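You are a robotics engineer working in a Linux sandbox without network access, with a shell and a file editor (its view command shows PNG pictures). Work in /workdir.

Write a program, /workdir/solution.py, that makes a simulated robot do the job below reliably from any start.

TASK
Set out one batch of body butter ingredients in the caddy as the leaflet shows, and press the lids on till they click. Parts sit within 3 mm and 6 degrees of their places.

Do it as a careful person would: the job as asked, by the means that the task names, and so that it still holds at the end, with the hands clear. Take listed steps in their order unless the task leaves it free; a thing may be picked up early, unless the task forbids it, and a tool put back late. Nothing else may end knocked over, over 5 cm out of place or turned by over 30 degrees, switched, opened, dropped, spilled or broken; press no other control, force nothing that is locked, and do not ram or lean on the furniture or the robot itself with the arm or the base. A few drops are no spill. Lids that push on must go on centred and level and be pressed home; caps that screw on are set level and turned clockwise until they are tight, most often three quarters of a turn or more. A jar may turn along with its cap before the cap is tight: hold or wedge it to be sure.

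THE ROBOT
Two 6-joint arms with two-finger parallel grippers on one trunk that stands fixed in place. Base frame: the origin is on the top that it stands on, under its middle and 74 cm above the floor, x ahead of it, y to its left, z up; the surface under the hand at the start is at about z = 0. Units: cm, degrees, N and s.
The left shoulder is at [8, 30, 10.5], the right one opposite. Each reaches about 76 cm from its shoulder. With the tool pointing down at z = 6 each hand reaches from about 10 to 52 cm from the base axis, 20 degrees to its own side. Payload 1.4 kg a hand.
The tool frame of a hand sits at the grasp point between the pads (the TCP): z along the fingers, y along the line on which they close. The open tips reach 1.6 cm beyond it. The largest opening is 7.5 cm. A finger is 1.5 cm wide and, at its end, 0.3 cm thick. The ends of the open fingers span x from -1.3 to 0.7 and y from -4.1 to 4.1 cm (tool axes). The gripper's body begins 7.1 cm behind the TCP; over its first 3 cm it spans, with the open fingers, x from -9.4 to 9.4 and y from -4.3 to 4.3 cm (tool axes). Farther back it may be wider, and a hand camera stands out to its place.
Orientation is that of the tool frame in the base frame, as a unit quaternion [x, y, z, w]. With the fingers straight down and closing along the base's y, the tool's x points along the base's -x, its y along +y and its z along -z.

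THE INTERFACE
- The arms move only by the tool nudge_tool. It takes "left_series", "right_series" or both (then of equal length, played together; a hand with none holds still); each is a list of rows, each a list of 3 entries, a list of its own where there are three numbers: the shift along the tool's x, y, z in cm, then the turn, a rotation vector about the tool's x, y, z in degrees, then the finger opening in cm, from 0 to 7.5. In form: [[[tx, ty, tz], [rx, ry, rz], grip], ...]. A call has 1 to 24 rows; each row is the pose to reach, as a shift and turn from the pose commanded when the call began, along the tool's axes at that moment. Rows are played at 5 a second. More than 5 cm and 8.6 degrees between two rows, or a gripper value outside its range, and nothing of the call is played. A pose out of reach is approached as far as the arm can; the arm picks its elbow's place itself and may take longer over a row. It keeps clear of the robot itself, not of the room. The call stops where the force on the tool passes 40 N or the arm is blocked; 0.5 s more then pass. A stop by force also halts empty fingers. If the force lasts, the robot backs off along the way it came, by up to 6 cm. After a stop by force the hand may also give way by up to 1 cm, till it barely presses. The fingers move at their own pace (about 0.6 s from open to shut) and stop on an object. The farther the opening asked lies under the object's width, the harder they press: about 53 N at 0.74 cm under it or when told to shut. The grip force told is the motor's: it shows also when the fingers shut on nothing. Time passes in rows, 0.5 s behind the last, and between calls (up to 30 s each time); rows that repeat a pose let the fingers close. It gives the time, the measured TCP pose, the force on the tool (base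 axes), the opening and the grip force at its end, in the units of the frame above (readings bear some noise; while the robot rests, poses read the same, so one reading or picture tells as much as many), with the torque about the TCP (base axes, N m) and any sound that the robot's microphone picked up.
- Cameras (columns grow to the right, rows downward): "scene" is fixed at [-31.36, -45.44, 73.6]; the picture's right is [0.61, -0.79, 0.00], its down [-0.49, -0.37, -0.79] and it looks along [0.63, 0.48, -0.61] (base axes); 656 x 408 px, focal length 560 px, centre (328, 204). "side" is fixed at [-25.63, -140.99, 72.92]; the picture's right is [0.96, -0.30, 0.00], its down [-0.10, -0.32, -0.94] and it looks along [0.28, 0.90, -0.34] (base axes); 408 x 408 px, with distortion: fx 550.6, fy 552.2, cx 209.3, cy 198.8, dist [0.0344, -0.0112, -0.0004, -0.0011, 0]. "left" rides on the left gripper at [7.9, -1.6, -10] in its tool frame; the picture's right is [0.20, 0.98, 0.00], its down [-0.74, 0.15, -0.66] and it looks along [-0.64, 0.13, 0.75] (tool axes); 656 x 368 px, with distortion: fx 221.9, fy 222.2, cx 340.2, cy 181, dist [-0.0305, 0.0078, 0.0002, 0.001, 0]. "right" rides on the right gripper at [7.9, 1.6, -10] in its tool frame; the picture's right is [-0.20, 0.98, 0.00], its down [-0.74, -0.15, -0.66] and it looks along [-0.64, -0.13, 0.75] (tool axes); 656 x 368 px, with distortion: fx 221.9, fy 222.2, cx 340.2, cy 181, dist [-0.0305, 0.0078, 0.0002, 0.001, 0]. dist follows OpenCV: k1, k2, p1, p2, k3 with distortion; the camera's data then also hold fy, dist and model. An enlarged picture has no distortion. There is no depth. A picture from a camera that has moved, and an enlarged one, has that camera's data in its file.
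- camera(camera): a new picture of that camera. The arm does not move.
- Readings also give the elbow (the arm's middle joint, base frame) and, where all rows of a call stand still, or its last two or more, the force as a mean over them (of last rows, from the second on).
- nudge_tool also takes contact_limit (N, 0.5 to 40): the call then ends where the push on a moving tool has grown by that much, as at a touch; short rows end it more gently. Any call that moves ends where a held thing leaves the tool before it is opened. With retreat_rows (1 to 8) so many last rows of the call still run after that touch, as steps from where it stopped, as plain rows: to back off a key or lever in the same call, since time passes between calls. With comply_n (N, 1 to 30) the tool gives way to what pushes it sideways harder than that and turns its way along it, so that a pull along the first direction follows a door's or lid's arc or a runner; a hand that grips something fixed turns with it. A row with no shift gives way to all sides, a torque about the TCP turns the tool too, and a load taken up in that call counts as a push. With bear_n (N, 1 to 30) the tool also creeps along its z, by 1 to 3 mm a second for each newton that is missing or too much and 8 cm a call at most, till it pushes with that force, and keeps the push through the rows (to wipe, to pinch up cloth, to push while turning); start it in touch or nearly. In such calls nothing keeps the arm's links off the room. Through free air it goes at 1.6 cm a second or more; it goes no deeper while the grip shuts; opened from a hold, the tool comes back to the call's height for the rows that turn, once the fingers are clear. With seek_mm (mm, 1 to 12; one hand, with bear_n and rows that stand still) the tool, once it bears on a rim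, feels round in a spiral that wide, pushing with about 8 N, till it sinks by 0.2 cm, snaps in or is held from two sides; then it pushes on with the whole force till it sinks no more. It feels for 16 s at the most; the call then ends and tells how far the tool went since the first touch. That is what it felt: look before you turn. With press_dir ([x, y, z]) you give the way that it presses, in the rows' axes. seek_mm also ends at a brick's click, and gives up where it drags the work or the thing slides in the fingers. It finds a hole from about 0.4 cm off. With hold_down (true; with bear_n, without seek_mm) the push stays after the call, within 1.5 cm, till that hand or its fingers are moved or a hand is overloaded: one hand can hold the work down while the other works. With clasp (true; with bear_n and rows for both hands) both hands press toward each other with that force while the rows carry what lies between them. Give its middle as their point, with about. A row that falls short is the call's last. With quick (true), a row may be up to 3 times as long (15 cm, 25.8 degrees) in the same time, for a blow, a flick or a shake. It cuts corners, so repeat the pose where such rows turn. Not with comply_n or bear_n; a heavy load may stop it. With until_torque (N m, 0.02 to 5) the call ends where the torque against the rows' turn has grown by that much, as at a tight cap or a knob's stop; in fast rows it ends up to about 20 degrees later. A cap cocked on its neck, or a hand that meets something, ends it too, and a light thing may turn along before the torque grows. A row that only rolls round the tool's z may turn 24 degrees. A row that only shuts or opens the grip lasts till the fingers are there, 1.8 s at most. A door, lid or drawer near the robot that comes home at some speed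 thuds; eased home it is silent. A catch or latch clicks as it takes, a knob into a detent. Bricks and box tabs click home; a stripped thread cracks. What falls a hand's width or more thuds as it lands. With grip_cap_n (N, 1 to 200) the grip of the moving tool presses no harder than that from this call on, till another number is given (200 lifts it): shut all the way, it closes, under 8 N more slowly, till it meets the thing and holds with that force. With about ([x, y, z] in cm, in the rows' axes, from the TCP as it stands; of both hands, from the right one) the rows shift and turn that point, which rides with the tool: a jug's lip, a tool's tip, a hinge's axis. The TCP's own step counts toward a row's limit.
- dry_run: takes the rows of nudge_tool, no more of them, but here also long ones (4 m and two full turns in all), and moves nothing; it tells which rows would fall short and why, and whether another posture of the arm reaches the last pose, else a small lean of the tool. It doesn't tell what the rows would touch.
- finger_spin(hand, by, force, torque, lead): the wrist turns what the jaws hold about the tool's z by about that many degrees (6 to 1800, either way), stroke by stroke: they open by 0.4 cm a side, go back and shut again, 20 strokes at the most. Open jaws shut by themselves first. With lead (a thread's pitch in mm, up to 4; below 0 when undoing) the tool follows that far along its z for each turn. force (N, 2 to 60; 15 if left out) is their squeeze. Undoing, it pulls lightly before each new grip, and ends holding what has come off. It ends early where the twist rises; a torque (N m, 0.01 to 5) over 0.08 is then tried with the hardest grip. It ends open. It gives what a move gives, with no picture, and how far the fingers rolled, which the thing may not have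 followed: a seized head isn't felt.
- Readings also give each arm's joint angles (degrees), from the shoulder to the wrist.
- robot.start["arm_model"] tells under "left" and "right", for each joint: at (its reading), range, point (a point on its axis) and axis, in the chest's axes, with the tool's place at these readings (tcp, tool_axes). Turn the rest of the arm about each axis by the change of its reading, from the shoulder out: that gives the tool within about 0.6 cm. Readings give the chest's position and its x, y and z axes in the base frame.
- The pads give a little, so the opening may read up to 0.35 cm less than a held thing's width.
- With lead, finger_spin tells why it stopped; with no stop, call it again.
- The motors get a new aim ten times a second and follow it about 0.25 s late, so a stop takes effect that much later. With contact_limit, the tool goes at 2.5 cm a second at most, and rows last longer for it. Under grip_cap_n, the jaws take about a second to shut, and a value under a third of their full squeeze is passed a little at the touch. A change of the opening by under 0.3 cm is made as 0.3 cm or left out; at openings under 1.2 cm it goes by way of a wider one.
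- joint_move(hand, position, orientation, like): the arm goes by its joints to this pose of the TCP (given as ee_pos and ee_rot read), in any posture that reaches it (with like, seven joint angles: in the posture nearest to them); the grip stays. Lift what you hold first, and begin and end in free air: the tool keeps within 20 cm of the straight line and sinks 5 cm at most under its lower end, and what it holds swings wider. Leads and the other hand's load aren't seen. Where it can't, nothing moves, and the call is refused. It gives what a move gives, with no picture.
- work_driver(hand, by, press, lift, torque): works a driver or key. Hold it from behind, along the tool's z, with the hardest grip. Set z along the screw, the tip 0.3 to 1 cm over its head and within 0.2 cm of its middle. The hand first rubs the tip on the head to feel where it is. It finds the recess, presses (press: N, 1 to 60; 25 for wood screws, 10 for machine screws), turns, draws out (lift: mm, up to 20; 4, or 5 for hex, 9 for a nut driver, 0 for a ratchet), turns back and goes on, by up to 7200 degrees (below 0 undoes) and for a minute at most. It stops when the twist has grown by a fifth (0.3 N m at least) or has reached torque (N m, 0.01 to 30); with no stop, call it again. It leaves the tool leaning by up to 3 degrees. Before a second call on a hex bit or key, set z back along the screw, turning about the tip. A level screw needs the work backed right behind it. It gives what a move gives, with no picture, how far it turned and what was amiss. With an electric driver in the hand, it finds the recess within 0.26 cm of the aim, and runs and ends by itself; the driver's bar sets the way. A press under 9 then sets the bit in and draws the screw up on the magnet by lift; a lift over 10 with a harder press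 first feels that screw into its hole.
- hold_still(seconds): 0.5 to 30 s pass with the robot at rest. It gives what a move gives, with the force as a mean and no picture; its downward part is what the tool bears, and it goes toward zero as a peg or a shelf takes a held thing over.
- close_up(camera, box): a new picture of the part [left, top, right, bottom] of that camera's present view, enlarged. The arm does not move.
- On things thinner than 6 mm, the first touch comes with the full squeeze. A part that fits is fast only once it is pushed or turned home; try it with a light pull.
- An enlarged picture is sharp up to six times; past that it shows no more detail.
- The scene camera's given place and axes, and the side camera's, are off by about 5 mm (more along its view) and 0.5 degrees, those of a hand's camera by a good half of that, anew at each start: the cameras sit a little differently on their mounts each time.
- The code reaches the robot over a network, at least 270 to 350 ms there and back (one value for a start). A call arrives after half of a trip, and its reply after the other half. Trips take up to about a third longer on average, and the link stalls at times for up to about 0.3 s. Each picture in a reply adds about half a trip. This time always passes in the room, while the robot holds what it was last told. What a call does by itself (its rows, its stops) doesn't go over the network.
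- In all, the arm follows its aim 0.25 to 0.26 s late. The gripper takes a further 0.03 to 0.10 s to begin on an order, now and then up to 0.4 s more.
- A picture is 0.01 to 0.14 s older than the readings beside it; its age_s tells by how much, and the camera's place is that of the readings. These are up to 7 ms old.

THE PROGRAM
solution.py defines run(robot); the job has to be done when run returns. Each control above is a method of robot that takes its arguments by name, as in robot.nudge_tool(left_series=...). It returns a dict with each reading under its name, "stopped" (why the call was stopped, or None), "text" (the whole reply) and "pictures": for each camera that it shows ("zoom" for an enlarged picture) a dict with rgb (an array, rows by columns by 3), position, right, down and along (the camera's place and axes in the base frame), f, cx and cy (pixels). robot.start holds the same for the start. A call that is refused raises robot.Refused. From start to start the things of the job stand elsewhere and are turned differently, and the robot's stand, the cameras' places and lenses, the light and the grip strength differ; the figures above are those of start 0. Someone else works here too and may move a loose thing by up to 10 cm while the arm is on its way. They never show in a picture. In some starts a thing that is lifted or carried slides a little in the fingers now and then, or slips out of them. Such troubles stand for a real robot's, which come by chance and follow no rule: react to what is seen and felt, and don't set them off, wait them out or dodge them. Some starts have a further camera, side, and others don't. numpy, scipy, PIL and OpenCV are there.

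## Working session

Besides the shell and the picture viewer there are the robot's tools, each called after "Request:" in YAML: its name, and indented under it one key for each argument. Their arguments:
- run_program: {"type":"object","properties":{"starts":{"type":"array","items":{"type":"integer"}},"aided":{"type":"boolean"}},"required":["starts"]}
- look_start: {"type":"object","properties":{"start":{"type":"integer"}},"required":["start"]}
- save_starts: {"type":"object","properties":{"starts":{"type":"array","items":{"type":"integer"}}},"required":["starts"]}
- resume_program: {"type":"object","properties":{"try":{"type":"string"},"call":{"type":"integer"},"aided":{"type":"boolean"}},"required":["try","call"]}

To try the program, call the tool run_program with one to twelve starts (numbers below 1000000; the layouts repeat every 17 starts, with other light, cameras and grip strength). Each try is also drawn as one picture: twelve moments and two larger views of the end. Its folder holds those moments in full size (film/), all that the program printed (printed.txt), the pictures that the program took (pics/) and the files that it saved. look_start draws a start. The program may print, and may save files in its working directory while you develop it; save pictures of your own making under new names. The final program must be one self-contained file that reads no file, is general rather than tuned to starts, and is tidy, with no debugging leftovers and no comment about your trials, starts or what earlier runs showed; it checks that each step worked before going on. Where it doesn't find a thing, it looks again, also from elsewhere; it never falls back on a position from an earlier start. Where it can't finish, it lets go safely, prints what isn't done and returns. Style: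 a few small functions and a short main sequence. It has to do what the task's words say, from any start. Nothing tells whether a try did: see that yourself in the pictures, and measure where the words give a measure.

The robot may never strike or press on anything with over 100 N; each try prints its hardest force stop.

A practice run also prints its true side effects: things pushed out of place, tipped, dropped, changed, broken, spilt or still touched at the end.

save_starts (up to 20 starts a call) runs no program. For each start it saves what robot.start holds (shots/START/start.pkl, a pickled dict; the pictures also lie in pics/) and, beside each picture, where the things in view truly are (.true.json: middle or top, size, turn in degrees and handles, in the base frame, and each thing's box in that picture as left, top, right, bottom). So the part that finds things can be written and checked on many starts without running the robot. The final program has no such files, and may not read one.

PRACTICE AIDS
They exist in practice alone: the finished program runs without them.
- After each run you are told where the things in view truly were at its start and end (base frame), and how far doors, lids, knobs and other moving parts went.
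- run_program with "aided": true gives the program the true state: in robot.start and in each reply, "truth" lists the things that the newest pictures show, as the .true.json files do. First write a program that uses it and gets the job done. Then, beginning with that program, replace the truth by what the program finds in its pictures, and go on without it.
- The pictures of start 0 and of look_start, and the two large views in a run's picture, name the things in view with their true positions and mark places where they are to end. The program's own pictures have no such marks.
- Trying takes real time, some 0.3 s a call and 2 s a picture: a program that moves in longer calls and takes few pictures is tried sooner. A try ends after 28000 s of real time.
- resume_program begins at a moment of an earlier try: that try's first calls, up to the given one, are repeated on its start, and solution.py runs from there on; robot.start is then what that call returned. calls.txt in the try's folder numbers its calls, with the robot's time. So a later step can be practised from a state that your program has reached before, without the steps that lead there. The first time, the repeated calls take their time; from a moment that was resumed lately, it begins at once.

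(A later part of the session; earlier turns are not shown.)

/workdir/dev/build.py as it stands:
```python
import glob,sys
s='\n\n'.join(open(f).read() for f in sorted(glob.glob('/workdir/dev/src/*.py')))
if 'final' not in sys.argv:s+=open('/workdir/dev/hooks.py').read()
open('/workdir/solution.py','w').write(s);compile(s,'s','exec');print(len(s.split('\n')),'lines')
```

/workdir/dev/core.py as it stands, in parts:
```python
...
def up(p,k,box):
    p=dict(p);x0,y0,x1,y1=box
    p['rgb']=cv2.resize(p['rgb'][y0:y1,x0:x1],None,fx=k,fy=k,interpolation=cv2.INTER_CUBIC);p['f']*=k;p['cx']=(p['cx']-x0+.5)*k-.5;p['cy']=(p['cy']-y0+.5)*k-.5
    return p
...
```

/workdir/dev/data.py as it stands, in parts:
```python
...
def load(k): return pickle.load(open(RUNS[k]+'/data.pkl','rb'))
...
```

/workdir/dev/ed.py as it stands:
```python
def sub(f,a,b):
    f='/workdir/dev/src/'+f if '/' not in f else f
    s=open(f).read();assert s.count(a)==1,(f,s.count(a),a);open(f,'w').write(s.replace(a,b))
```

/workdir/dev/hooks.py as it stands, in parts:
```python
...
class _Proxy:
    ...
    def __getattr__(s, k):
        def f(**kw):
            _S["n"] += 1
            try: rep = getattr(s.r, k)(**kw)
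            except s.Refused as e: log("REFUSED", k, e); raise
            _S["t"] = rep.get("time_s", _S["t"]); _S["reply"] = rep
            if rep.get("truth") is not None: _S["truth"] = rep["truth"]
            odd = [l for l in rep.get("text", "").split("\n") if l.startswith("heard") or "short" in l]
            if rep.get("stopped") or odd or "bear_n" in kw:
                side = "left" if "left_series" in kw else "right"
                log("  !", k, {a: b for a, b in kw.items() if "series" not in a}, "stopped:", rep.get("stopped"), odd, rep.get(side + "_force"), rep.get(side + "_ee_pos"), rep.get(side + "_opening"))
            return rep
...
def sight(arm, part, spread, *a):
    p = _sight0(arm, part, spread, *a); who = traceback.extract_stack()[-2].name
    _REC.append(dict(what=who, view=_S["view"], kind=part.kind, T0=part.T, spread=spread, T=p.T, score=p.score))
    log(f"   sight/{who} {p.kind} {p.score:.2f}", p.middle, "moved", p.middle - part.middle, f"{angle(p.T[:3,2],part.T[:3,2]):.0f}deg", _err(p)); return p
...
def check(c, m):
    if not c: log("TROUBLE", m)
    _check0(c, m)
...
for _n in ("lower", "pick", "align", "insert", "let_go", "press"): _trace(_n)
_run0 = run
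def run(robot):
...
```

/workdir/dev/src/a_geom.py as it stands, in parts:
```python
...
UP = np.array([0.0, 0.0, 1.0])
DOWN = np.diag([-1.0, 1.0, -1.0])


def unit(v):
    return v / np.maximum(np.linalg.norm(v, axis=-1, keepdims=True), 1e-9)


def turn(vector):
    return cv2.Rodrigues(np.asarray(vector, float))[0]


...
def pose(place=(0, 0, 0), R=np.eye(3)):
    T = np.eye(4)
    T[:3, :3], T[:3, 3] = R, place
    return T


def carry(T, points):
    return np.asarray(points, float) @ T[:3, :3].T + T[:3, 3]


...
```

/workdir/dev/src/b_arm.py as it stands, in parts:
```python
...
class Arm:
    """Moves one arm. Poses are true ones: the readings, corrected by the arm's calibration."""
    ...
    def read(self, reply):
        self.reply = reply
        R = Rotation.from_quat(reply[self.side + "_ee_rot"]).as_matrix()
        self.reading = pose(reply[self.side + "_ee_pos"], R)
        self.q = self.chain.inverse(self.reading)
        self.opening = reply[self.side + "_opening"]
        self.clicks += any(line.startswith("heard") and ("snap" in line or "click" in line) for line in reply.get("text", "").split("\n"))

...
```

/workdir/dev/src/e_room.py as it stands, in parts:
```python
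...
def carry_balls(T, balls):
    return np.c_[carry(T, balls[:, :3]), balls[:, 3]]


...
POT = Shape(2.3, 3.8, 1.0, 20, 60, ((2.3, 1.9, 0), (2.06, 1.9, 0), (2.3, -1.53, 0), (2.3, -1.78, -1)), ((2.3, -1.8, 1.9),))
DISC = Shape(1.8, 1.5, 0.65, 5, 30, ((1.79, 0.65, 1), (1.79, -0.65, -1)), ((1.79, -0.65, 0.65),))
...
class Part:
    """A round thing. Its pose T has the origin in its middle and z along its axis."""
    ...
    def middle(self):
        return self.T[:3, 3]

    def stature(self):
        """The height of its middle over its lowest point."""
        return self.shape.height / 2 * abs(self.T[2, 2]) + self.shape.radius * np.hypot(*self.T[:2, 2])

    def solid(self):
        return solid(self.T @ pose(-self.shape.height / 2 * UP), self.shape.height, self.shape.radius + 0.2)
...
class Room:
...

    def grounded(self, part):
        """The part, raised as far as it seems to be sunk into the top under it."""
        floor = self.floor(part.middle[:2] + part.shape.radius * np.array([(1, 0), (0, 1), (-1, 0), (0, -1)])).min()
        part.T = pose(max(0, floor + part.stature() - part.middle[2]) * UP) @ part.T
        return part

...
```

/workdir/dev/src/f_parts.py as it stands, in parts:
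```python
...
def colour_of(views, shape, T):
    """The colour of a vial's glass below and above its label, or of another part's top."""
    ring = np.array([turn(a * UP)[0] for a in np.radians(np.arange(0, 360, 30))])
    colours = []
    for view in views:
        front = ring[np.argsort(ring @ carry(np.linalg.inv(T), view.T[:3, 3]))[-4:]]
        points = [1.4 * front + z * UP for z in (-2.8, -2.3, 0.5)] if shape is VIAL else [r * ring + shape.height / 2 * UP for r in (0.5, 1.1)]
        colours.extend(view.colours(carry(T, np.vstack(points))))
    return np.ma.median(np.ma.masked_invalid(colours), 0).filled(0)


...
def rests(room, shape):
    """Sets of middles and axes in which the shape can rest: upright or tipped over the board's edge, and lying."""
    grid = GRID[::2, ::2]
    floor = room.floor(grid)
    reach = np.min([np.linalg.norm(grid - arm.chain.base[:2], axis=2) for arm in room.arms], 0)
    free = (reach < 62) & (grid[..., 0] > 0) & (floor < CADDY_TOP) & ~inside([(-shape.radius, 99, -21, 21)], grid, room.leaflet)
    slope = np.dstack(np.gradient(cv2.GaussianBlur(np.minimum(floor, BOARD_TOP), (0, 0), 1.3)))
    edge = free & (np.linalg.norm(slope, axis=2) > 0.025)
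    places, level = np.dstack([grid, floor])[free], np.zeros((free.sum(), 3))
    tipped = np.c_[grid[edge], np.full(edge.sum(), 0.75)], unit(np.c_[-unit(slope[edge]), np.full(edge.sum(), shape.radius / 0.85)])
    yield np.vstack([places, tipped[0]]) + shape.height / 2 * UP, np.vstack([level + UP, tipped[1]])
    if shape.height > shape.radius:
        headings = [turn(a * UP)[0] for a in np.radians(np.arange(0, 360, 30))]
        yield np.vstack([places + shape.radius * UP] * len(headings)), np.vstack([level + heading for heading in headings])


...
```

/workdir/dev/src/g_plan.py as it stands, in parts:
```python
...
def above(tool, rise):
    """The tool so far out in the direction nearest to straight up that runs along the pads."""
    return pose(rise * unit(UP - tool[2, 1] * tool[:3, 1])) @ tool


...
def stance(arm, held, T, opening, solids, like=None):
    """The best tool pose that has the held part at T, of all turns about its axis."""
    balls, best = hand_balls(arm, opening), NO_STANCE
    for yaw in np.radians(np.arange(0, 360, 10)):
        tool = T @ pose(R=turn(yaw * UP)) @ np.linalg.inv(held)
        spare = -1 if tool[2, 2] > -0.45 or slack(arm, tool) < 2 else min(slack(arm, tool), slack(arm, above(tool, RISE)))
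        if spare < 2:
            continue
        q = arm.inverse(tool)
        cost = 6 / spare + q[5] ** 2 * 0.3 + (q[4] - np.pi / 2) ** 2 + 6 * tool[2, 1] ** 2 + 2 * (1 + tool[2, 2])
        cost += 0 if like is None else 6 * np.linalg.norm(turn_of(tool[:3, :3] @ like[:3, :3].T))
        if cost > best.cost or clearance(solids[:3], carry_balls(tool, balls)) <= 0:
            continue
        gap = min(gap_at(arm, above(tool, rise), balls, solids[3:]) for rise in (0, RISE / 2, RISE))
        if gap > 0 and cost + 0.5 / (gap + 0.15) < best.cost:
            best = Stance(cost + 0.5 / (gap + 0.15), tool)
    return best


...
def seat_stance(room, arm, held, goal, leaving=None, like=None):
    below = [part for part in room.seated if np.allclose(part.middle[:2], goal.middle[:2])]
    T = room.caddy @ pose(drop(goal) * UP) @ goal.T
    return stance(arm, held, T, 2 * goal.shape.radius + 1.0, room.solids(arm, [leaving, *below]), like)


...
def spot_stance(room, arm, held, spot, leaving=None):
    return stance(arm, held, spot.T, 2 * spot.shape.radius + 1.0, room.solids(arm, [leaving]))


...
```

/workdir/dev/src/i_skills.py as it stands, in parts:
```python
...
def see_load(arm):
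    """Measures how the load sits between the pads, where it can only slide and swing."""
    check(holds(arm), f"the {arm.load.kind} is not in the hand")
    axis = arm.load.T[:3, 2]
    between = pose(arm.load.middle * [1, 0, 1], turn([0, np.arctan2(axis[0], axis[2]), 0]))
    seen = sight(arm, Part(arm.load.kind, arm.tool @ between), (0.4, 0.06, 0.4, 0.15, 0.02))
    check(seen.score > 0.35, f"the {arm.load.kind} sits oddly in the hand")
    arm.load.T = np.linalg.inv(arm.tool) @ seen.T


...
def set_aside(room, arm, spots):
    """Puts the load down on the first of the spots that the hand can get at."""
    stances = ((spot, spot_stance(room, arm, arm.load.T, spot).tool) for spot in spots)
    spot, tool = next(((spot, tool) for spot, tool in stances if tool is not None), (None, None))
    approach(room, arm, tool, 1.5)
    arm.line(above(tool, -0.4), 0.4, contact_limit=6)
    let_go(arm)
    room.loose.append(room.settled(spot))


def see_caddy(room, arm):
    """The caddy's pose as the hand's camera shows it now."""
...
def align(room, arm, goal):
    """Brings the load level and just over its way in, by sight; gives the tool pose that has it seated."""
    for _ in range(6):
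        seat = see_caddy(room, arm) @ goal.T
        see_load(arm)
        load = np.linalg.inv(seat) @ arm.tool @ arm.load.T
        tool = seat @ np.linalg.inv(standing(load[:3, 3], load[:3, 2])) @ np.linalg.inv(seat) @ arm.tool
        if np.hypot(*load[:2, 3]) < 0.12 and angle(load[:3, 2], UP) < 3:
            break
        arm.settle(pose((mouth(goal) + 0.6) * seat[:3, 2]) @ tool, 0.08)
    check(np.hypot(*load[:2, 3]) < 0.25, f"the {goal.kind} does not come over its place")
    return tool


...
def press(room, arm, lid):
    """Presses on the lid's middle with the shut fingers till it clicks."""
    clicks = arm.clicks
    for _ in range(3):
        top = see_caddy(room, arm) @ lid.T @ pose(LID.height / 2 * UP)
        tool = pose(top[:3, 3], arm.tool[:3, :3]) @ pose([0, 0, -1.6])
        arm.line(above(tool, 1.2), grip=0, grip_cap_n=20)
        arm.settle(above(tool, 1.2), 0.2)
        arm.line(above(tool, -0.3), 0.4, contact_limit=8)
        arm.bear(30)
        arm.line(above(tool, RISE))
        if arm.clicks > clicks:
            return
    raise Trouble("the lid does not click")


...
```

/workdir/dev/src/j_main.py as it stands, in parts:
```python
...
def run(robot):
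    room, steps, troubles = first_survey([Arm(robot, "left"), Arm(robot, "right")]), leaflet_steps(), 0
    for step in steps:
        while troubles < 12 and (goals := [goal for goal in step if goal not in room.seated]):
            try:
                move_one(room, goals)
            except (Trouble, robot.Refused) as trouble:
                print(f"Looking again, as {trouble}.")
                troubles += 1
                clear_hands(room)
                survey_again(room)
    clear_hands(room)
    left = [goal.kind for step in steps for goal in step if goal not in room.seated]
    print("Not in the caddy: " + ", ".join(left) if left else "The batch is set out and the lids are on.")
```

```bash
cd /workdir/runs/015_start136; wc log.txt; cut -c1-200 log.txt | head -90
```

```text
  281  4906 28357 log.txt
[36 74s] survey caddy [35.61 18.93] cocoa butter 0.63 [44.  46.5  1.8] 1; shea butter 0.60 [44.1 38.9  1.8] 2; cocoa butter 0.57 [36.6 38.9  1.8] 3; shea butter 0.55 [28.8 51.2  1.8] 1; beeswax 0.54 [
[36 74s] PLAN pot [ 9.63 -8.29  1.94] left lean 20 cost 0.9 -> [-8.2  3.6  0.6]
[38 91s]    sight/pick pot 0.58 [ 9.86 -8.48  2.17] moved [ 0.23 -0.2   0.23] 2deg err [ 0.16 -0.18  0.27] tilt 1/0
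[40 96s]   lower done [ 9.86 -7.94  6.45] open 6.2 0.21987843610471272
[41 96s]    sight/pick pot 0.49 [10.   -8.51  2.16] moved [ 0.14 -0.03 -0.01] 0deg err [ 0.3  -0.21  0.26] tilt 1/0
[42 99s]   lower done [ 9.97 -8.02  3.64] open 6.2 0.39918628745410506
[48 108s]    sight/see_load pot 0.36 [10.29 -8.69  6.35] moved [0.04 0.01 0.02] 0deg err [ 0.29 -0.19  0.25] tilt 1/0
[48 108s]   pick done [10.25 -8.35  8.31] open 4.54 
[50 114s]    caddy share 1.00 seen 0.49 [35.67 18.92  3.44] yaw -90.0 tilt 0.6
[51 114s]    sight/see_load pot 0.46 [36.21 27.32 13.17] moved [-0.01  0.04  0.  ] 0deg err [ 0.11  0.02 -0.13] tilt 1/1
[53 121s]   lower done [38.76 27.12  8.38] open 4.54 0.2071067394850392
[54 121s]    caddy share 0.97 seen 0.47 [35.68 18.93  3.47] yaw -90.2 tilt 1.0
[55 121s]    sight/see_load pot 0.61 [39.04 27.16  6.43] moved [-0.01  0.04  0.01] 0deg err [ 0.14 -0.04  0.03] tilt 0/1
[59 127s]    caddy share 0.99 seen 0.48 [35.66 18.86  3.48] yaw -90.1 tilt 0.7
[60 127s]    sight/see_load pot 0.62 [39.08 27.13  5.73] moved [ 0.    0.04 -0.  ] 0deg err [ 0.08 -0.07 -0.07] tilt 1/2
[64 133s]    caddy share 0.95 seen 0.43 [35.73 19.03  3.45] yaw -90.0 tilt 0.7
[65 133s]    sight/see_load pot 0.62 [39.45 27.12  6.11] moved [-0.    0.04 -0.  ] 0deg err [ 0.05  0.02 -0.09] tilt 0/1
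[69 138s]    caddy share 0.96 seen 0.44 [35.68 18.9   3.4 ] yaw -90.3 tilt 0.8
[70 138s]    sight/see_load pot 0.62 [39.42 27.13  5.82] moved [-0.    0.04  0.  ] 0deg err [ 0.12 -0.07 -0.18] tilt 1/1
[70 138s]   align done [39.16 27.09  7.78] open 4.54 
[71 142s]   insert done [39.06 27.    6.04] open 4.54 
[73 145s]   let_go done [39.36 26.9   9.81] open 5.64 
[74 145s]    caddy share 1.00 seen 0.33 [35.7  18.88  3.47] yaw -90.0 tilt 0.5
[75 145s]    sight/sits_right pot 0.62 [39.32 27.07  4.12] moved [ 0.02 -0.02  0.08] 1deg err [ 0.02 -0.13  0.02] tilt 0/0
[75 145s] PLAN pot [33.58 -0.47  2.97] left lean 20 cost 0.9 -> [8.2 3.6 0.6]
[77 150s]    sight/pick pot 0.66 [33.7  -0.59  2.98] moved [ 0.12 -0.12  0.01] 1deg err [ 0.1  -0.09  0.08] tilt 0/0
[79 155s]   lower done [33.72 -0.28  7.5 ] open 6.24 0.31536408651698544
[80 155s]    sight/pick pot 0.58 [33.76 -0.55  3.  ] moved [0.05 0.04 0.02] 0deg err [ 0.16 -0.05  0.1 ] tilt 0/0
[81 158s]   lower done [33.58 -0.27  4.83] open 6.24 0.09683419561297298
[84 162s]    sight/see_load pot 0.47 [33.83 -0.59  6.78] moved [ 0.04  0.02 -0.02] 1deg err [ 0.03 -0.09 -0.12] tilt 1/0
[84 162s]   pick done [33.5  -0.36  8.32] open 4.48 
[86 166s]    caddy share 1.00 seen 0.54 [35.71 19.06  3.51] yaw -89.7 tilt 0.7
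[87 166s]    sight/see_load pot 0.36 [36.95 11.39 14.18] moved [ 0.03  0.03 -0.01] 1deg err [ 0.15  0.09 -0.02] tilt 1/0
[89 172s]   lower done [38.88 10.94  8.09] open 4.48 0.16069753933179579
[90 172s]    caddy share 1.00 seen 0.50 [35.67 18.9   3.54] yaw -89.9 tilt 1.2
[91 172s]    sight/see_load pot 0.55 [39.27 10.85  6.56] moved [-0.    0.04  0.02] 0deg err [ 0.17 -0.15  0.06] tilt 0/0
[94 176s]    caddy share 0.97 seen 0.49 [35.67 18.89  3.54] yaw -89.8 tilt 1.1
[95 176s]    sight/see_load pot 0.57 [39.36 10.68  5.9 ] moved [0.01 0.04 0.01] 0deg err [ 0.06 -0.12  0.  ] tilt 1/1
[95 176s]   align done [39.   10.77  7.43] open 4.48 
[96 180s]   insert done [38.96 10.78  5.65] open 4.48 
[98 184s]   let_go done [39.22 10.7   9.29] open 5.58 
[99 184s]    caddy share 1.00 seen 0.45 [35.69 18.94  3.53] yaw -89.8 tilt 0.8
[100 184s]    sight/sits_right pot 0.57 [39.31 10.76  4.16] moved [-0.02  0.    0.09] 1deg err [ 0.11 -0.04  0.06] tilt 0/0
[100 184s] PLAN pot [45.43 -1.44  3.19] left lean 20 cost 2.2 -> [0.  3.6 0.6]
[102 187s]    sight/pick pot 0.66 [45.41 -1.5   3.12] moved [-0.02 -0.06 -0.07] 7deg err [ 0.21 -0.1   0.22] tilt 0/0
[104 192s]   lower done [45.26 -1.48  8.14] open 6.18 0.7135259728018146
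[105 192s]    sight/pick pot 0.62 [45.56 -1.47  3.13] moved [0.15 0.04 0.02] 0deg err [ 0.36 -0.07  0.23] tilt 0/0
[106 196s]   lower done [45.38 -1.12  4.75] open 6.18 0.2741751210035951
[111 204s]    sight/see_load pot 0.48 [45.26 -1.3   6.2 ] moved [0.04 0.04 0.01] 0deg err [ 0.36 -0.4   0.3 ] tilt 1/2
[111 204s]   pick done [45.01 -1.16  8.14] open 4.44 
[113 207s]    caddy share 1.00 seen 0.83 [35.3  19.03  3.17] yaw -89.9 tilt 0.9
[114 207s]    sight/see_load pot 0.43 [36.03 19.91 12.33] moved [ 0.01  0.04 -0.01] 0deg err [-0.17  0.01 -0.37] tilt 2/2
[116 214s]   lower done [38.78 19.09  8.59] open 4.44 0.3243233972749324
[117 214s]    caddy share 0.99 seen 0.70 [35.65 18.93  3.47] yaw -90.0 tilt 1.0
[118 214s]    sight/see_load pot 0.57 [39.1  19.07  6.67] moved [-0.    0.04  0.01] 0deg err [ 0.1  -0.03 -0.03] tilt 0/0
[122 220s]    caddy share 0.99 seen 0.72 [35.67 18.82  3.51] yaw -89.9 tilt 0.8
[123 220s]    sight/see_load pot 0.58 [39.24 18.79  5.93] moved [-0.    0.04  0.01] 0deg err [ 0.14 -0.21  0.03] tilt 1/1
[123 220s]   align done [38.97 18.81  7.85] open 4.44 
[124 224s]   insert done [38.98 18.91  6.03] open 4.44 
[126 227s]   let_go done [39.21 18.74  9.72] open 5.64 
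[127 227s]    caddy share 1.00 seen 0.65 [35.64 18.87  3.5 ] yaw -90.0 tilt 1.0
[128 227s]    sight/sits_right pot 0.62 [39.2  18.92  4.12] moved [-0.05  0.05  0.08] 1deg err [ 0.   -0.08  0.02] tilt 0/0
[128 227s] PLAN beeswax [38.06 45.79  1.91] left lean 20 cost 1.1 -> [-8.2   3.6  -0.15]
[130 231s]    sight/pick beeswax 0.76 [38.18 45.86  1.73] moved [ 0.11  0.07 -0.19] 4deg err [ 0.08  0.06 -0.07] tilt 1/0
[132 237s]   lower done [37.96 45.95  6.04] open 5.34 0.4073082731494109
[133 237s]    sight/pick beeswax 0.76 [38.13 45.86  1.85] moved [-0.05  0.    0.06] 0deg err [0.03 0.06 0.05] tilt 1/0
[135 241s]   lower done [37.8  45.63  3.41] open 5.34 0.10226085776744298
[138 246s]    sight/see_load beeswax 0.55 [38.09 45.84  5.8 ] moved [ 0.01  0.08 -0.06] 0deg err [ 0.09  0.04 -0.  ] tilt 2/0
[138 246s]   pick done [37.73 45.53  7.19] open 3.52 
[140 249s]    caddy share 1.00 seen 0.65 [35.66 18.84  3.43] yaw -90.0 tilt 0.6
[141 249s]    sight/see_load cocoa butter 0.55 [36.73 27.68 14.07] moved [ 0.02  0.06 -0.01] 0deg err [  0.13 -11.32  12.27] tilt 1/0
[143 255s]   lower done [38.91 27.04  9.08] open 3.52 0.13465578774900921
[144 255s]    caddy share 1.00 seen 0.62 [35.68 18.85  3.47] yaw -90.0 tilt 1.0
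[145 255s]    sight/see_load cocoa butter 0.56 [39.34 27.01  7.67] moved [-0.01  0.05  0.01] 0deg err [  2.74 -11.99   5.87] tilt 1/0
[145 255s]   align done [38.91 27.04  9.08] open 3.52 
[146 258s]   insert done [38.76 27.03  7.85] open 3.52 
[148 261s]   let_go done [38.81 26.85 11.72] open 4.62 
[149 261s]    caddy share 1.00 seen 0.57 [35.66 18.85  3.46] yaw -90.1 tilt 0.8
[150 261s]    sight/sits_right beeswax 0.71 [39.34 27.05  3.32] moved [0.07 0.01 0.07] 1deg err [ 0.04 -0.15 -0.08] tilt 1/0
[150 261s] PLAN shea butter [44.11 38.93  1.8 ] left lean 20 cost 1.0 -> [ 0.    3.6  -0.15]
[152 264s]    sight/pick shea butter 0.82 [44.17 39.06  1.75] moved [ 0.05  0.13 -0.06] 1deg err [ 0.07  0.06 -0.05] tilt 1/0
[154 270s]   lower done [43.85 39.03  5.81] open 5.22 0.07212471754595959
[155 270s]    sight/pick shea butter 0.84 [44.19 38.99  1.82] moved [ 0.02 -0.07  0.06] 0deg err [ 0.09 -0.01  0.02] tilt 1/0
[156 272s]   lower done [43.9  38.81  3.38] open 5.22 0.13485007391264842
[159 276s]    sight/see_load beeswax 0.57 [44.19 38.78  6.03] moved [ 0.06  0.06 -0.08] 1deg err [ 4.89 11.58  2.63] tilt 1/0
[159 276s]   pick done [43.77 38.65  7.38] open 3.52 
[161 280s]    caddy share 1.00 seen 0.74 [35.65 18.9   3.47] yaw -90.1 tilt 0.6
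[162 280s]    sight/see_load beeswax 0.53 [36.84 19.72 14.11] moved [ 0.05  0.06 -0.02] 2deg err [-2.46 -7.48 10.71] tilt 1/0
[164 285s]   lower done [39.1  18.92  9.22] open 3.52 0.28888924700668067
[165 285s]    caddy share 1.00 seen 0.67 [35.69 18.89  3.48] yaw -90.0 tilt 0.9
```

View /workdir/runs/015_start136/film.png

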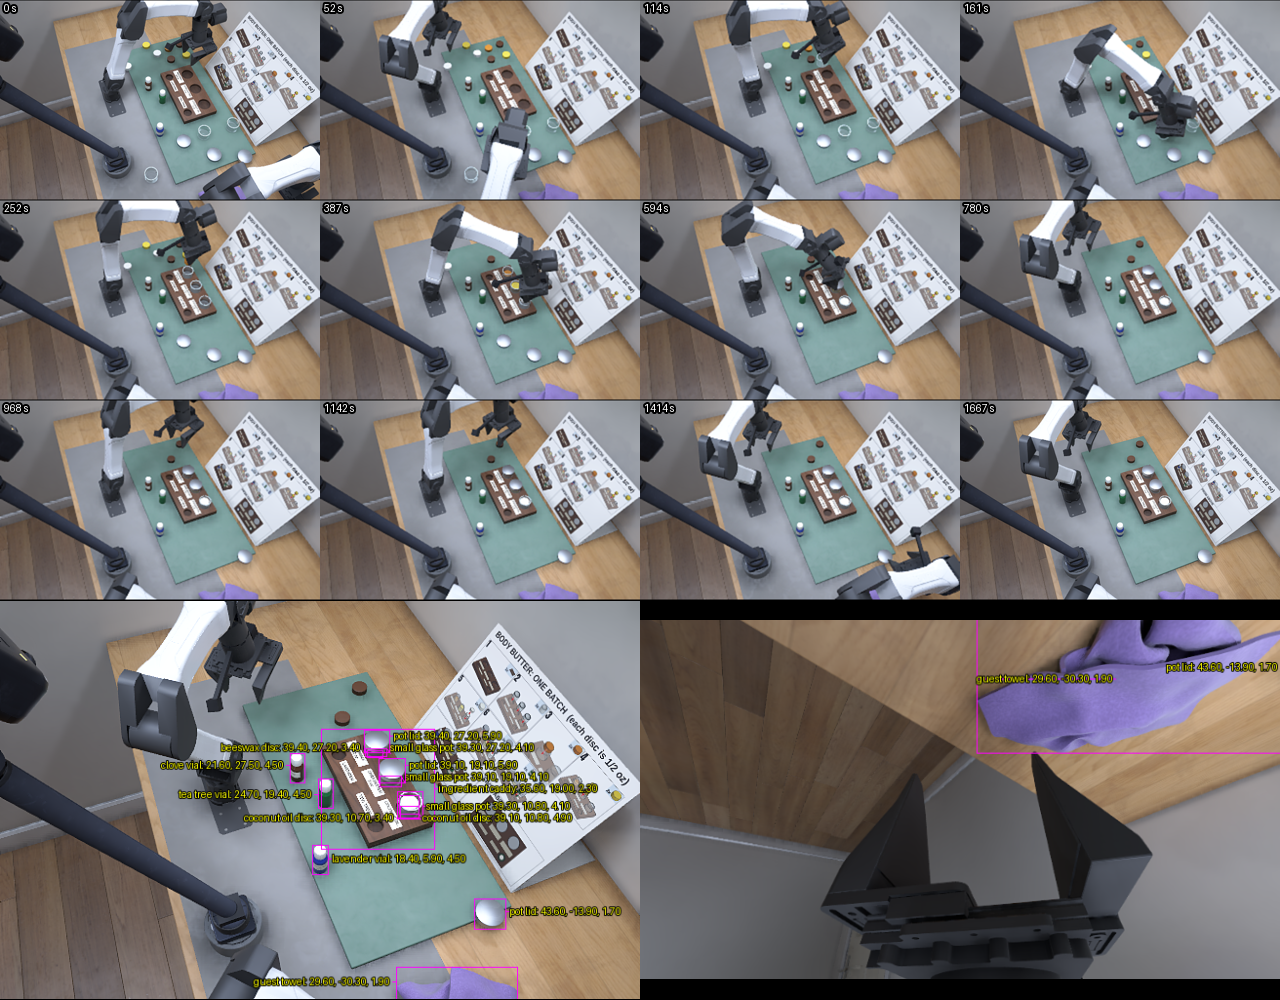

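```bash
cd /workdir/runs/015_start136; sed -n '/PLAN lid/,$p' log.txt | grep -v 'caddy share' | cut -c1-330 | head -70; tail -1 log.txt
```

```text
[280 443s] PLAN lid [25.56 -0.54  1.76] left lean 10 cost 1.1 -> [-8.2  3.6  2.3]
[282 448s]    sight/pick lid 0.51 [25.63 -0.59  1.63] moved [ 0.07 -0.05 -0.13] 2deg err [ 0.13 -0.09 -0.07] tilt 0/0
[284 454s]   lower done [25.69 -0.48  5.78] open 6.82 0.25739763913066116
[285 454s]    sight/pick lid 0.59 [25.68 -0.47  1.74] moved [0.05 0.12 0.08] 0deg err [0.18 0.03 0.04] tilt 1/0
[286 456s]   lower done [25.53 -0.18  2.94] open 6.82 0.26213778525547554
[291 463s]    sight/see_load lid 0.62 [25.97 -0.54  5.33] moved [ 0.04 -0.03 -0.  ] 1deg err [ 0.17 -0.04  0.03] tilt 1/0
[291 463s]   pick done [25.9  -0.35  6.71] open 5.12 
[294 467s]    sight/see_load lid 0.53 [37.93 27.17 13.82] moved [ 0.02  0.04 -0.01] 1deg err [ 0.03 -0.03 -0.08] tilt 0/0
[296 473s]   lower done [39.14 26.98  8.85] open 5.12 0.26765928122090316
[298 473s]    sight/see_load lid 0.55 [39.31 27.04  7.49] moved [-0.02  0.05  0.03] 0deg err [ 0.01 -0.06 -0.11] tilt 1/0
[298 473s]   align done [39.14 26.98  8.85] open 5.12 
[302 478s]    sight/see_load lid 0.53 [39.2  27.02  6.53] moved [-0.08  0.04  0.1 ] 12deg err [-0.1  -0.18  0.03] tilt 14/14
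[307 484s]    sight/see_load lid 0.55 [39.22 26.92  7.12] moved [ 0.02  0.05 -0.02] 1deg err [ 0.02 -0.08 -0.08] tilt 1/2
[312 489s]    sight/see_load lid 0.49 [39.5  27.07  7.21] moved [ 0.09  0.03 -0.05] 0deg err [ 0.1   0.07 -0.19] tilt 0/1
[315 492s]    sight/see_load lid 0.50 [39.26 27.26  7.22] moved [-0.07  0.04  0.03] 0deg err [ 0.06 -0.04 -0.08] tilt 1/2
[315 492s]   align done [38.88 27.23  8.49] open 5.12 
[316 495s]   ! nudge_tool {'contact_limit': 8} stopped: stopped in row 6 (left hand): the force on the tool changed by as much as was asked; the commanded pose now lies on the row's line, as far along as the tool got [] [0.2, -0.6, -0.4] [38.91, 27.48, 7.02] 5.12
[319 496s]    sight/see_load lid 0.53 [39.44 27.27  7.18] moved [ 0.06  0.03 -0.03] 1deg err [ 0.14 -0.13 -0.22] tilt 1/2
[324 501s]    sight/see_load lid 0.54 [39.3  27.07  7.28] moved [-0.04  0.05  0.02] 0deg err [ 0.1  -0.03 -0.12] tilt 1/1
[324 501s]   align done [38.87 27.03  8.54] open 5.12 
[325 505s]   ! nudge_tool {'contact_limit': 8} stopped: stopped in row 6 (left hand): the force on the tool changed by as much as was asked; the commanded pose now lies on the row's line, as far along as the tool got [] [0.4, -0.1, -0.3] [38.95, 27.35, 6.36] 5.12
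[325 505s]   insert done [39.   27.13  7.13] open 5.12 
[327 508s]   let_go done [38.68 27.14 11.06] open 6.2 
[329 508s]    sight/sits_right lid 0.74 [39.33 27.14  5.81] moved [-0.   -0.05  0.08] 1deg err [ 0.03  0.04 -0.09] tilt 0/0
[335 518s]   ! nudge_tool {'contact_limit': 8} stopped: stopped in row 5 (left hand): the force on the tool changed by as much as was asked; the commanded pose now lies on the row's line, as far along as the tool got ['heard: snap'] [0.2, -0.4, 0.6] [38.5, 27.41, 7.61] 0.0
[336 522s]   ! nudge_tool {'bear_n': 30, 'press_dir': [0.37481348758580774, 0.007818592432536976, 0.9270672678593164]} stopped: None [] [-9.9, 1.2, 28.7] [38.47, 27.44, 7.06] 0.0
[337 523s]   press done [38.68 27.21  8.31] open 0.0 
[337 523s] PLAN lid [33.76 -9.53  1.87] left lean 20 cost 1.4 -> [0.  3.6 2.3]
[339 528s]    sight/pick lid 0.44 [33.76 -9.52  1.79] moved [-0.01  0.01 -0.09] 6deg err [ 0.16 -0.22  0.09] tilt 1/0
[341 534s]   lower done [33.68 -9.    5.2 ] open 6.84 0.4727071341325798
[342 534s]    sight/pick lid 0.61 [33.79 -9.4   1.89] moved [0.04 0.12 0.1 ] 0deg err [ 0.19 -0.1   0.19] tilt 1/0
[343 536s]   lower done [33.8  -9.14  3.14] open 6.84 0.11750509490982917
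[346 540s]    sight/see_load lid 0.54 [33.94 -9.54  5.29] moved [ 0.04 -0.13 -0.08] 0deg err [ 0.14 -0.14  0.19] tilt 1/0
[346 540s]   pick done [33.91 -9.07  6.63] open 5.16 
[349 544s]    sight/see_load lid 0.49 [37.27 20.66 13.19] moved [ 0.09  0.   -0.05] 1deg err [ 0.17 -0.04 -0.21] tilt 1/1
[351 550s]   lower done [39.15 19.25  8.96] open 5.16 0.2720328082938687
[353 550s]    sight/see_load lid 0.56 [39.52 19.02  7.62] moved [-0.04  0.08  0.06] 1deg err [ 0.12  0.02 -0.08] tilt 1/1
[358 555s]    sight/see_load lid 0.59 [39.48 19.13  7.1 ] moved [0.01 0.03 0.01] 0deg err [ 0.08 -0.07 -0.1 ] tilt 0/1
[363 560s]    sight/see_load lid 0.59 [39.32 18.82  7.  ] moved [ 0.02  0.02 -0.  ] 0deg err [ 0.02 -0.08 -0.1 ] tilt 0/1
[363 560s]   align done [38.98 19.07  8.33] open 5.16 
[364 564s]   ! nudge_tool {'contact_limit': 8} stopped: stopped in row 5 (left hand): the force on the tool changed by as much as was asked; the commanded pose now lies on the row's line, as far along as the tool got [] [0.4, 0.6, -0.5] [39.2, 19.7, 6.79] 5.16
[367 565s]    sight/see_load lid 0.50 [39.2  18.84  7.05] moved [-0.01  0.05  0.02] 10deg err [ 0.   -0.06 -0.15] tilt 10/11
[371 569s]    sight/see_load lid 0.56 [39.3  18.93  7.2 ] moved [0.   0.06 0.02] 1deg err [ 0.2   0.03 -0.1 ] tilt 0/1
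[376 574s]    sight/see_load lid 0.51 [39.62 18.84  7.11] moved [ 0.04 -0.01 -0.02] 1deg err [ 0.12 -0.26 -0.09] tilt 1/1
[379 577s]    sight/see_load lid 0.53 [39.43 18.74  7.17] moved [0.   0.05 0.01] 0deg err [ 0.13 -0.16 -0.13] tilt 0/1
[379 577s]   align done [38.97 19.08  8.39] open 5.16 
[383 582s]    sight/see_load lid 0.50 [39.24 18.72  6.83] moved [-0.04  0.05  0.03] 12deg err [ 0.04 -0.18 -0.07] tilt 12/13
[388 587s]    sight/see_load lid 0.43 [39.61 18.64  7.34] moved [ 0.13 -0.13 -0.04] 1deg err [ 0.31 -0.26 -0.16] tilt 1/1
[392 591s]    sight/see_load lid 0.47 [39.44 18.97  7.27] moved [-0.07  0.14  0.02] 0deg err [ 0.24 -0.03 -0.13] tilt 1/1
[392 591s]   align done [38.81 19.43  8.35] open 5.16 
[396 596s]    sight/see_load lid 0.44 [39.24 18.95  6.73] moved [-0.03 -0.01  0.01] 3deg err [ 0.14 -0.15 -0.07] tilt 4/5
[401 601s]    sight/see_load lid 0.41 [39.33 18.84  7.12] moved [-0.   -0.02 -0.  ] 1deg err [ 0.13 -0.16 -0.08] tilt 0/1
[401 601s]   align done [38.7  19.38  8.14] open 5.16 
[403 606s] TROUBLE there is no room for the hand
[405 610s]   let_go done [38.76 19.4  11.94] open 6.16 
[442 686s] survey caddy [35.58 18.93] cocoa butter 0.64 [44.3 46.5  1.8] 2; cocoa butter 0.57 [36.6 38.9  1.8] 1; tea tree 0.49 [24.6 19.4  4.5] 0; clove 0.48 [21.6 27.4  4.5] 1; lavender 0.42 [18.5  5.9  4.5] 0; lid 0.35 [ 43.4 -14.1   1.4] 1
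[442 686s] PLAN lid [ 43.39 -14.09   1.42] right lean 30 cost 2.0 -> [8.2 3.6 2.3]
[444 701s]    sight/pick lid 0.74 [ 43.28 -13.8    1.42] moved [-0.11  0.29  0.  ] 1deg err [-0.32  0.1  -0.28] tilt 1/0
[444 701s] TROUBLE there is no room for the hand
[481 780s] survey caddy [35.59 18.92] cocoa butter 0.70 [44.4 46.5  1.8] 1; cocoa butter 0.62 [36.7 39.   1.8] 2; clove 0.52 [21.5 27.4  4.7] 1; tea tree 0.52 [24.5 19.4  4.6] 1; lavender 0.38 [18.5  5.9  4.5] 1; lid 0.35 [ 43.7 -14.1   1.4] 0
[481 780s] PLAN lid [ 43.74 -14.11   1.43] right lean 30 cost 6.1 -> [8.2 3.6 2.3]
[483 794s]    sight/pick lid 0.75 [ 43.28 -13.83   1.44] moved [-0.46  0.28  0.01] 1deg err [-0.32  0.07 -0.26] tilt 1/0
[483 794s] TROUBLE there is no room for the hand
[520 873s] survey caddy [35.58 18.99] cocoa butter 0.68 [44.2 46.5  1.8] 3; cocoa butter 0.62 [36.6 39.   1.8] 1; tea tree 0.50 [24.6 19.3  4.5] 0; clove 0.48 [21.5 27.4  4.8] 1; lavender 0.44 [18.4  5.9  4.5] 0; lid 0.34 [ 43.6 -13.9   1.1] 2
[520 873s] TROUBLE no lid is in reach
[556 956s] survey caddy [35.62 18.97] cocoa butter 0.62 [44.5 46.5  1.8] 1; cocoa butter 0.61 [36.7 38.9  1.8] 3; clove 0.54 [21.6 27.4  4.5] 1; tea tree 0.50 [24.6 19.4  4.5] 1; lavender 0.47 [18.4  6.   4.6] 0; lid 0.40 [ 43.7 -13.8   0.8] 1; lid 0.27 [42.1 10.1  1.7] 2
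[556 956s] TROUBLE no lid is in reach
[592 1037s] survey caddy [35.67 18.98] cocoa butter 0.61 [44.3 46.5  1.9] 3; cocoa butter 0.61 [36.7 38.8  1.8] 0; tea tree 0.51 [24.6 19.4  4.6] 1; clove 0.46 [21.6 27.4  4.6] 0; lavender 0.36 [18.5  5.9  4.5] 1; lid 0.34 [ 43.5 -14.    1.3] 3
[592 1037s] PLAN lid [ 43.49 -13.98   1.32] right lean -20 cost 9.9 -> [8.2 3.6 2.3]
[594 1051s]    sight/pick lid 0.72 [ 43.4  -13.65   1.15] moved [-0.09  0.33 -0.17] 14deg err [-0.2   0.25 -0.55] tilt 11/0
[859 1667s] END real 1344s cpu 166s
```

```bash
cd /workdir/dev; python - <<'E'
from ed import sub
sub('e_room.py','''        floor = self.floor(part.middle[:2] + part.shape.radius * np.array([(1, 0), (0, 1), (-1, 0), (0, -1)])).min()
        part.T = pose(max(0, floor + part.stature() - part.middle[2]) * UP) @ part.T
''','''        rims = carry(part.T, np.vstack([part.shape.radius * RING + end * part.shape.height * UP for end in (-0.5, 0.5)]))
        floor = self.floor(rims[:, :2] + 0.6 * unit(part.middle[:2] - rims[:, :2]))
        part.T = pose(max(0, (floor - rims[:, 2]).max()) * UP) @ part.T
''')
sub('e_room.py','''    def stature(self):
        """The height of its middle over its lowest point."""
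        return self.shape.height / 2 * abs(self.T[2, 2]) + self.shape.radius * np.hypot(*self.T[:2, 2])

''','')
sub('a_geom.py','''DOWN = np.diag([-1.0, 1.0, -1.0])
''','''DOWN = np.diag([-1.0, 1.0, -1.0])
RING = np.array([(np.cos(a), np.sin(a), 0) for a in np.radians(np.arange(0, 360, 30))])
''')
sub('f_parts.py','''    ring = np.array([turn(a * UP)[0] for a in np.radians(np.arange(0, 360, 30))])
''','')
sub('f_parts.py','ring[np.argsort(ring @','RING[np.argsort(RING @')
sub('f_parts.py','r * ring +','r * RING +')
sub('f_parts.py','''        headings = [turn(a * UP)[0] for a in np.radians(np.arange(0, 360, 30))]
        yield np.vstack([places + shape.radius * UP] * len(headings)), np.vstack([level + heading for heading in headings])''','''        yield np.vstack([places + shape.radius * UP] * len(RING)), np.vstack([level + heading for heading in RING])''')
sub('g_plan.py','carry_balls(tool, balls)) <= 0:','carry_balls(tool, balls)) < -0.15:')
sub('g_plan.py','stance(arm, held, spot.T, 2','stance(arm, held, pose(0.4 * UP) @ spot.T, 2')
sub('i_skills.py','above(tool, -0.4), 0.4, contact_limit=6','above(tool, -0.7), 0.4, contact_limit=6')
sub('i_skills.py','check(seen.score > 0.35, f"the {arm.load.kind} sits','check(seen.score > 0.25, f"the {arm.load.kind} sits')
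sub('i_skills.py','''    seat = see_caddy(room, arm) @ goal.T
    seen = sight(arm, Part(goal.kind, seat), (0.25, 0.25, 0.25, 0.08, 0.08))
    return True
''','''    caddy = see_caddy(room, arm)
    seen = sight(arm, Part(goal.kind, caddy @ goal.T), (0.25, 0.25, 0.25, 0.08, 0.08))
    if goal.shape is DISC:
        pot = room.under(goal)[0]
        found = sight(arm, Part("pot", caddy @ pot.T), (0.15, 0.15, 0.1, 0.01, 0.01))
        pot.middle[:2] = (np.linalg.inv(caddy) @ found.T)[:2, 3]
    if goal.shape is POT:
        goal.middle[:2] = (np.linalg.inv(caddy) @ seen.T)[:2, 3]
    return True
''')
sub('e_room.py','''    def grounded(self''','''    def under(self, goal):
        """What is seated at the goal's well already, from the bottom up."""
        return [part for part in self.seated if np.linalg.norm(part.middle[:2] - goal.middle[:2]) < 1]

    def grounded(self''')
sub('g_plan.py','''    below = [part for part in room.seated if np.allclose(part.middle[:2], goal.middle[:2])]
''','')
sub('g_plan.py','[leaving, *below]','[leaving, *room.under(goal)]')
sub('i_skills.py','''    clicks = arm.clicks
    tool = seat_stance''','''    clicks = arm.clicks
    goal.middle[:2] = (room.under(goal) + [goal])[0].middle[:2]
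    tool = seat_stance''')
sub('j_main.py','troubles < 12','troubles < 3')
s=open('hooks.py').read()
s=s.replace('_run0 = run','''_play0 = Arm.play
def _play(self, joints, grip=None, **o):
    q, lag = self.q, self.lag; r = _play0(self, joints, grip, **o)
    _REC.append(dict(what="play", n=_S["n"], side=self.side, q0=q, lag0=lag, joints=np.array(joints), q=self.q, lag=self.lag, o=o, stopped=r["stopped"], force=r[self.side + "_force"], who=[f.name for f in traceback.extract_stack()][-6:-1]))
    return r
Arm.play = _play
_run0 = run''')
s=s.replace('''rep.get("stopped"), odd,''','''(rep.get("stopped") or "").replace("the force on the tool changed by as much as was asked; the commanded pose now lies on the row's line, as far along as the tool got", "touch"), odd,''')
open('hooks.py','w').write(s)
E
python build.py; (python t3.py 0 4 6 > /tmp/a &  python t3.py 10 15 16 > /tmp/b; wait); cat /tmp/a /tmp/b
```

```text
1221 lines
0 8s pot:l10:1 pot:l10:2 pot:r30:3 bee:l20:1 she:l20:1 she:l20:1 coc:l20:1 coc:l10:2 lid:l10:1 lid:l20:1 lid:r30:2 lav:l10:1 tea:l10:1
4 9s pot:l20:1 pot:l10:1 pot:l20:2 bee:l30:2 she:l10:1 she:l20:1 coc:l10:1 coc:l20:1 lid:l10:1 lid:l20:1 lid:l40:2 tea:r-90:7>[22.  8.  2.][ 0.7 -0.7  0. ] tea:r60:3 lav:l50:6
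6 8s pot:r10:1 pot:r20:1 pot:r20:2 bee:l20:1 she:l20:1 she:l20:1 coc:r20:1 coc:l30:1 lid:r20:1 lid:r30:1 lid:r-10:3 tea:r10:1 lav:r50:4
10 8s pot:r10:1 pot:l30:1 pot:r20:1 bee:l10:1 she:l20:1 she:l20:1 coc:l20:1 coc:l-20:3 lid:r20:1 lid:r30:2 lid:r-30:4 tea:r10:1 lav:l10:1
15 10s pot:l10:1 pot:l20:1 pot:r20:1 bee:l10:1 she:l10:1 she:l20:1 coc:l20:1 coc:l-60:5>[22. 30.  3.][-0.  -0.5  0.9] coc:l20:1 lid:r20:1 lid:r30:1 lid:l30:2 lav:l10:1 tea:l20:1
16 8s pot:l10:1 pot:l20:1 pot:l10:1 bee:l10:1 she:l10:1 she:l20:1 coc:l30:1 coc:l10:1 lid:l10:1 lid:l20:1 lid:l40:2 lav:l10:1 tea:l0:2
```

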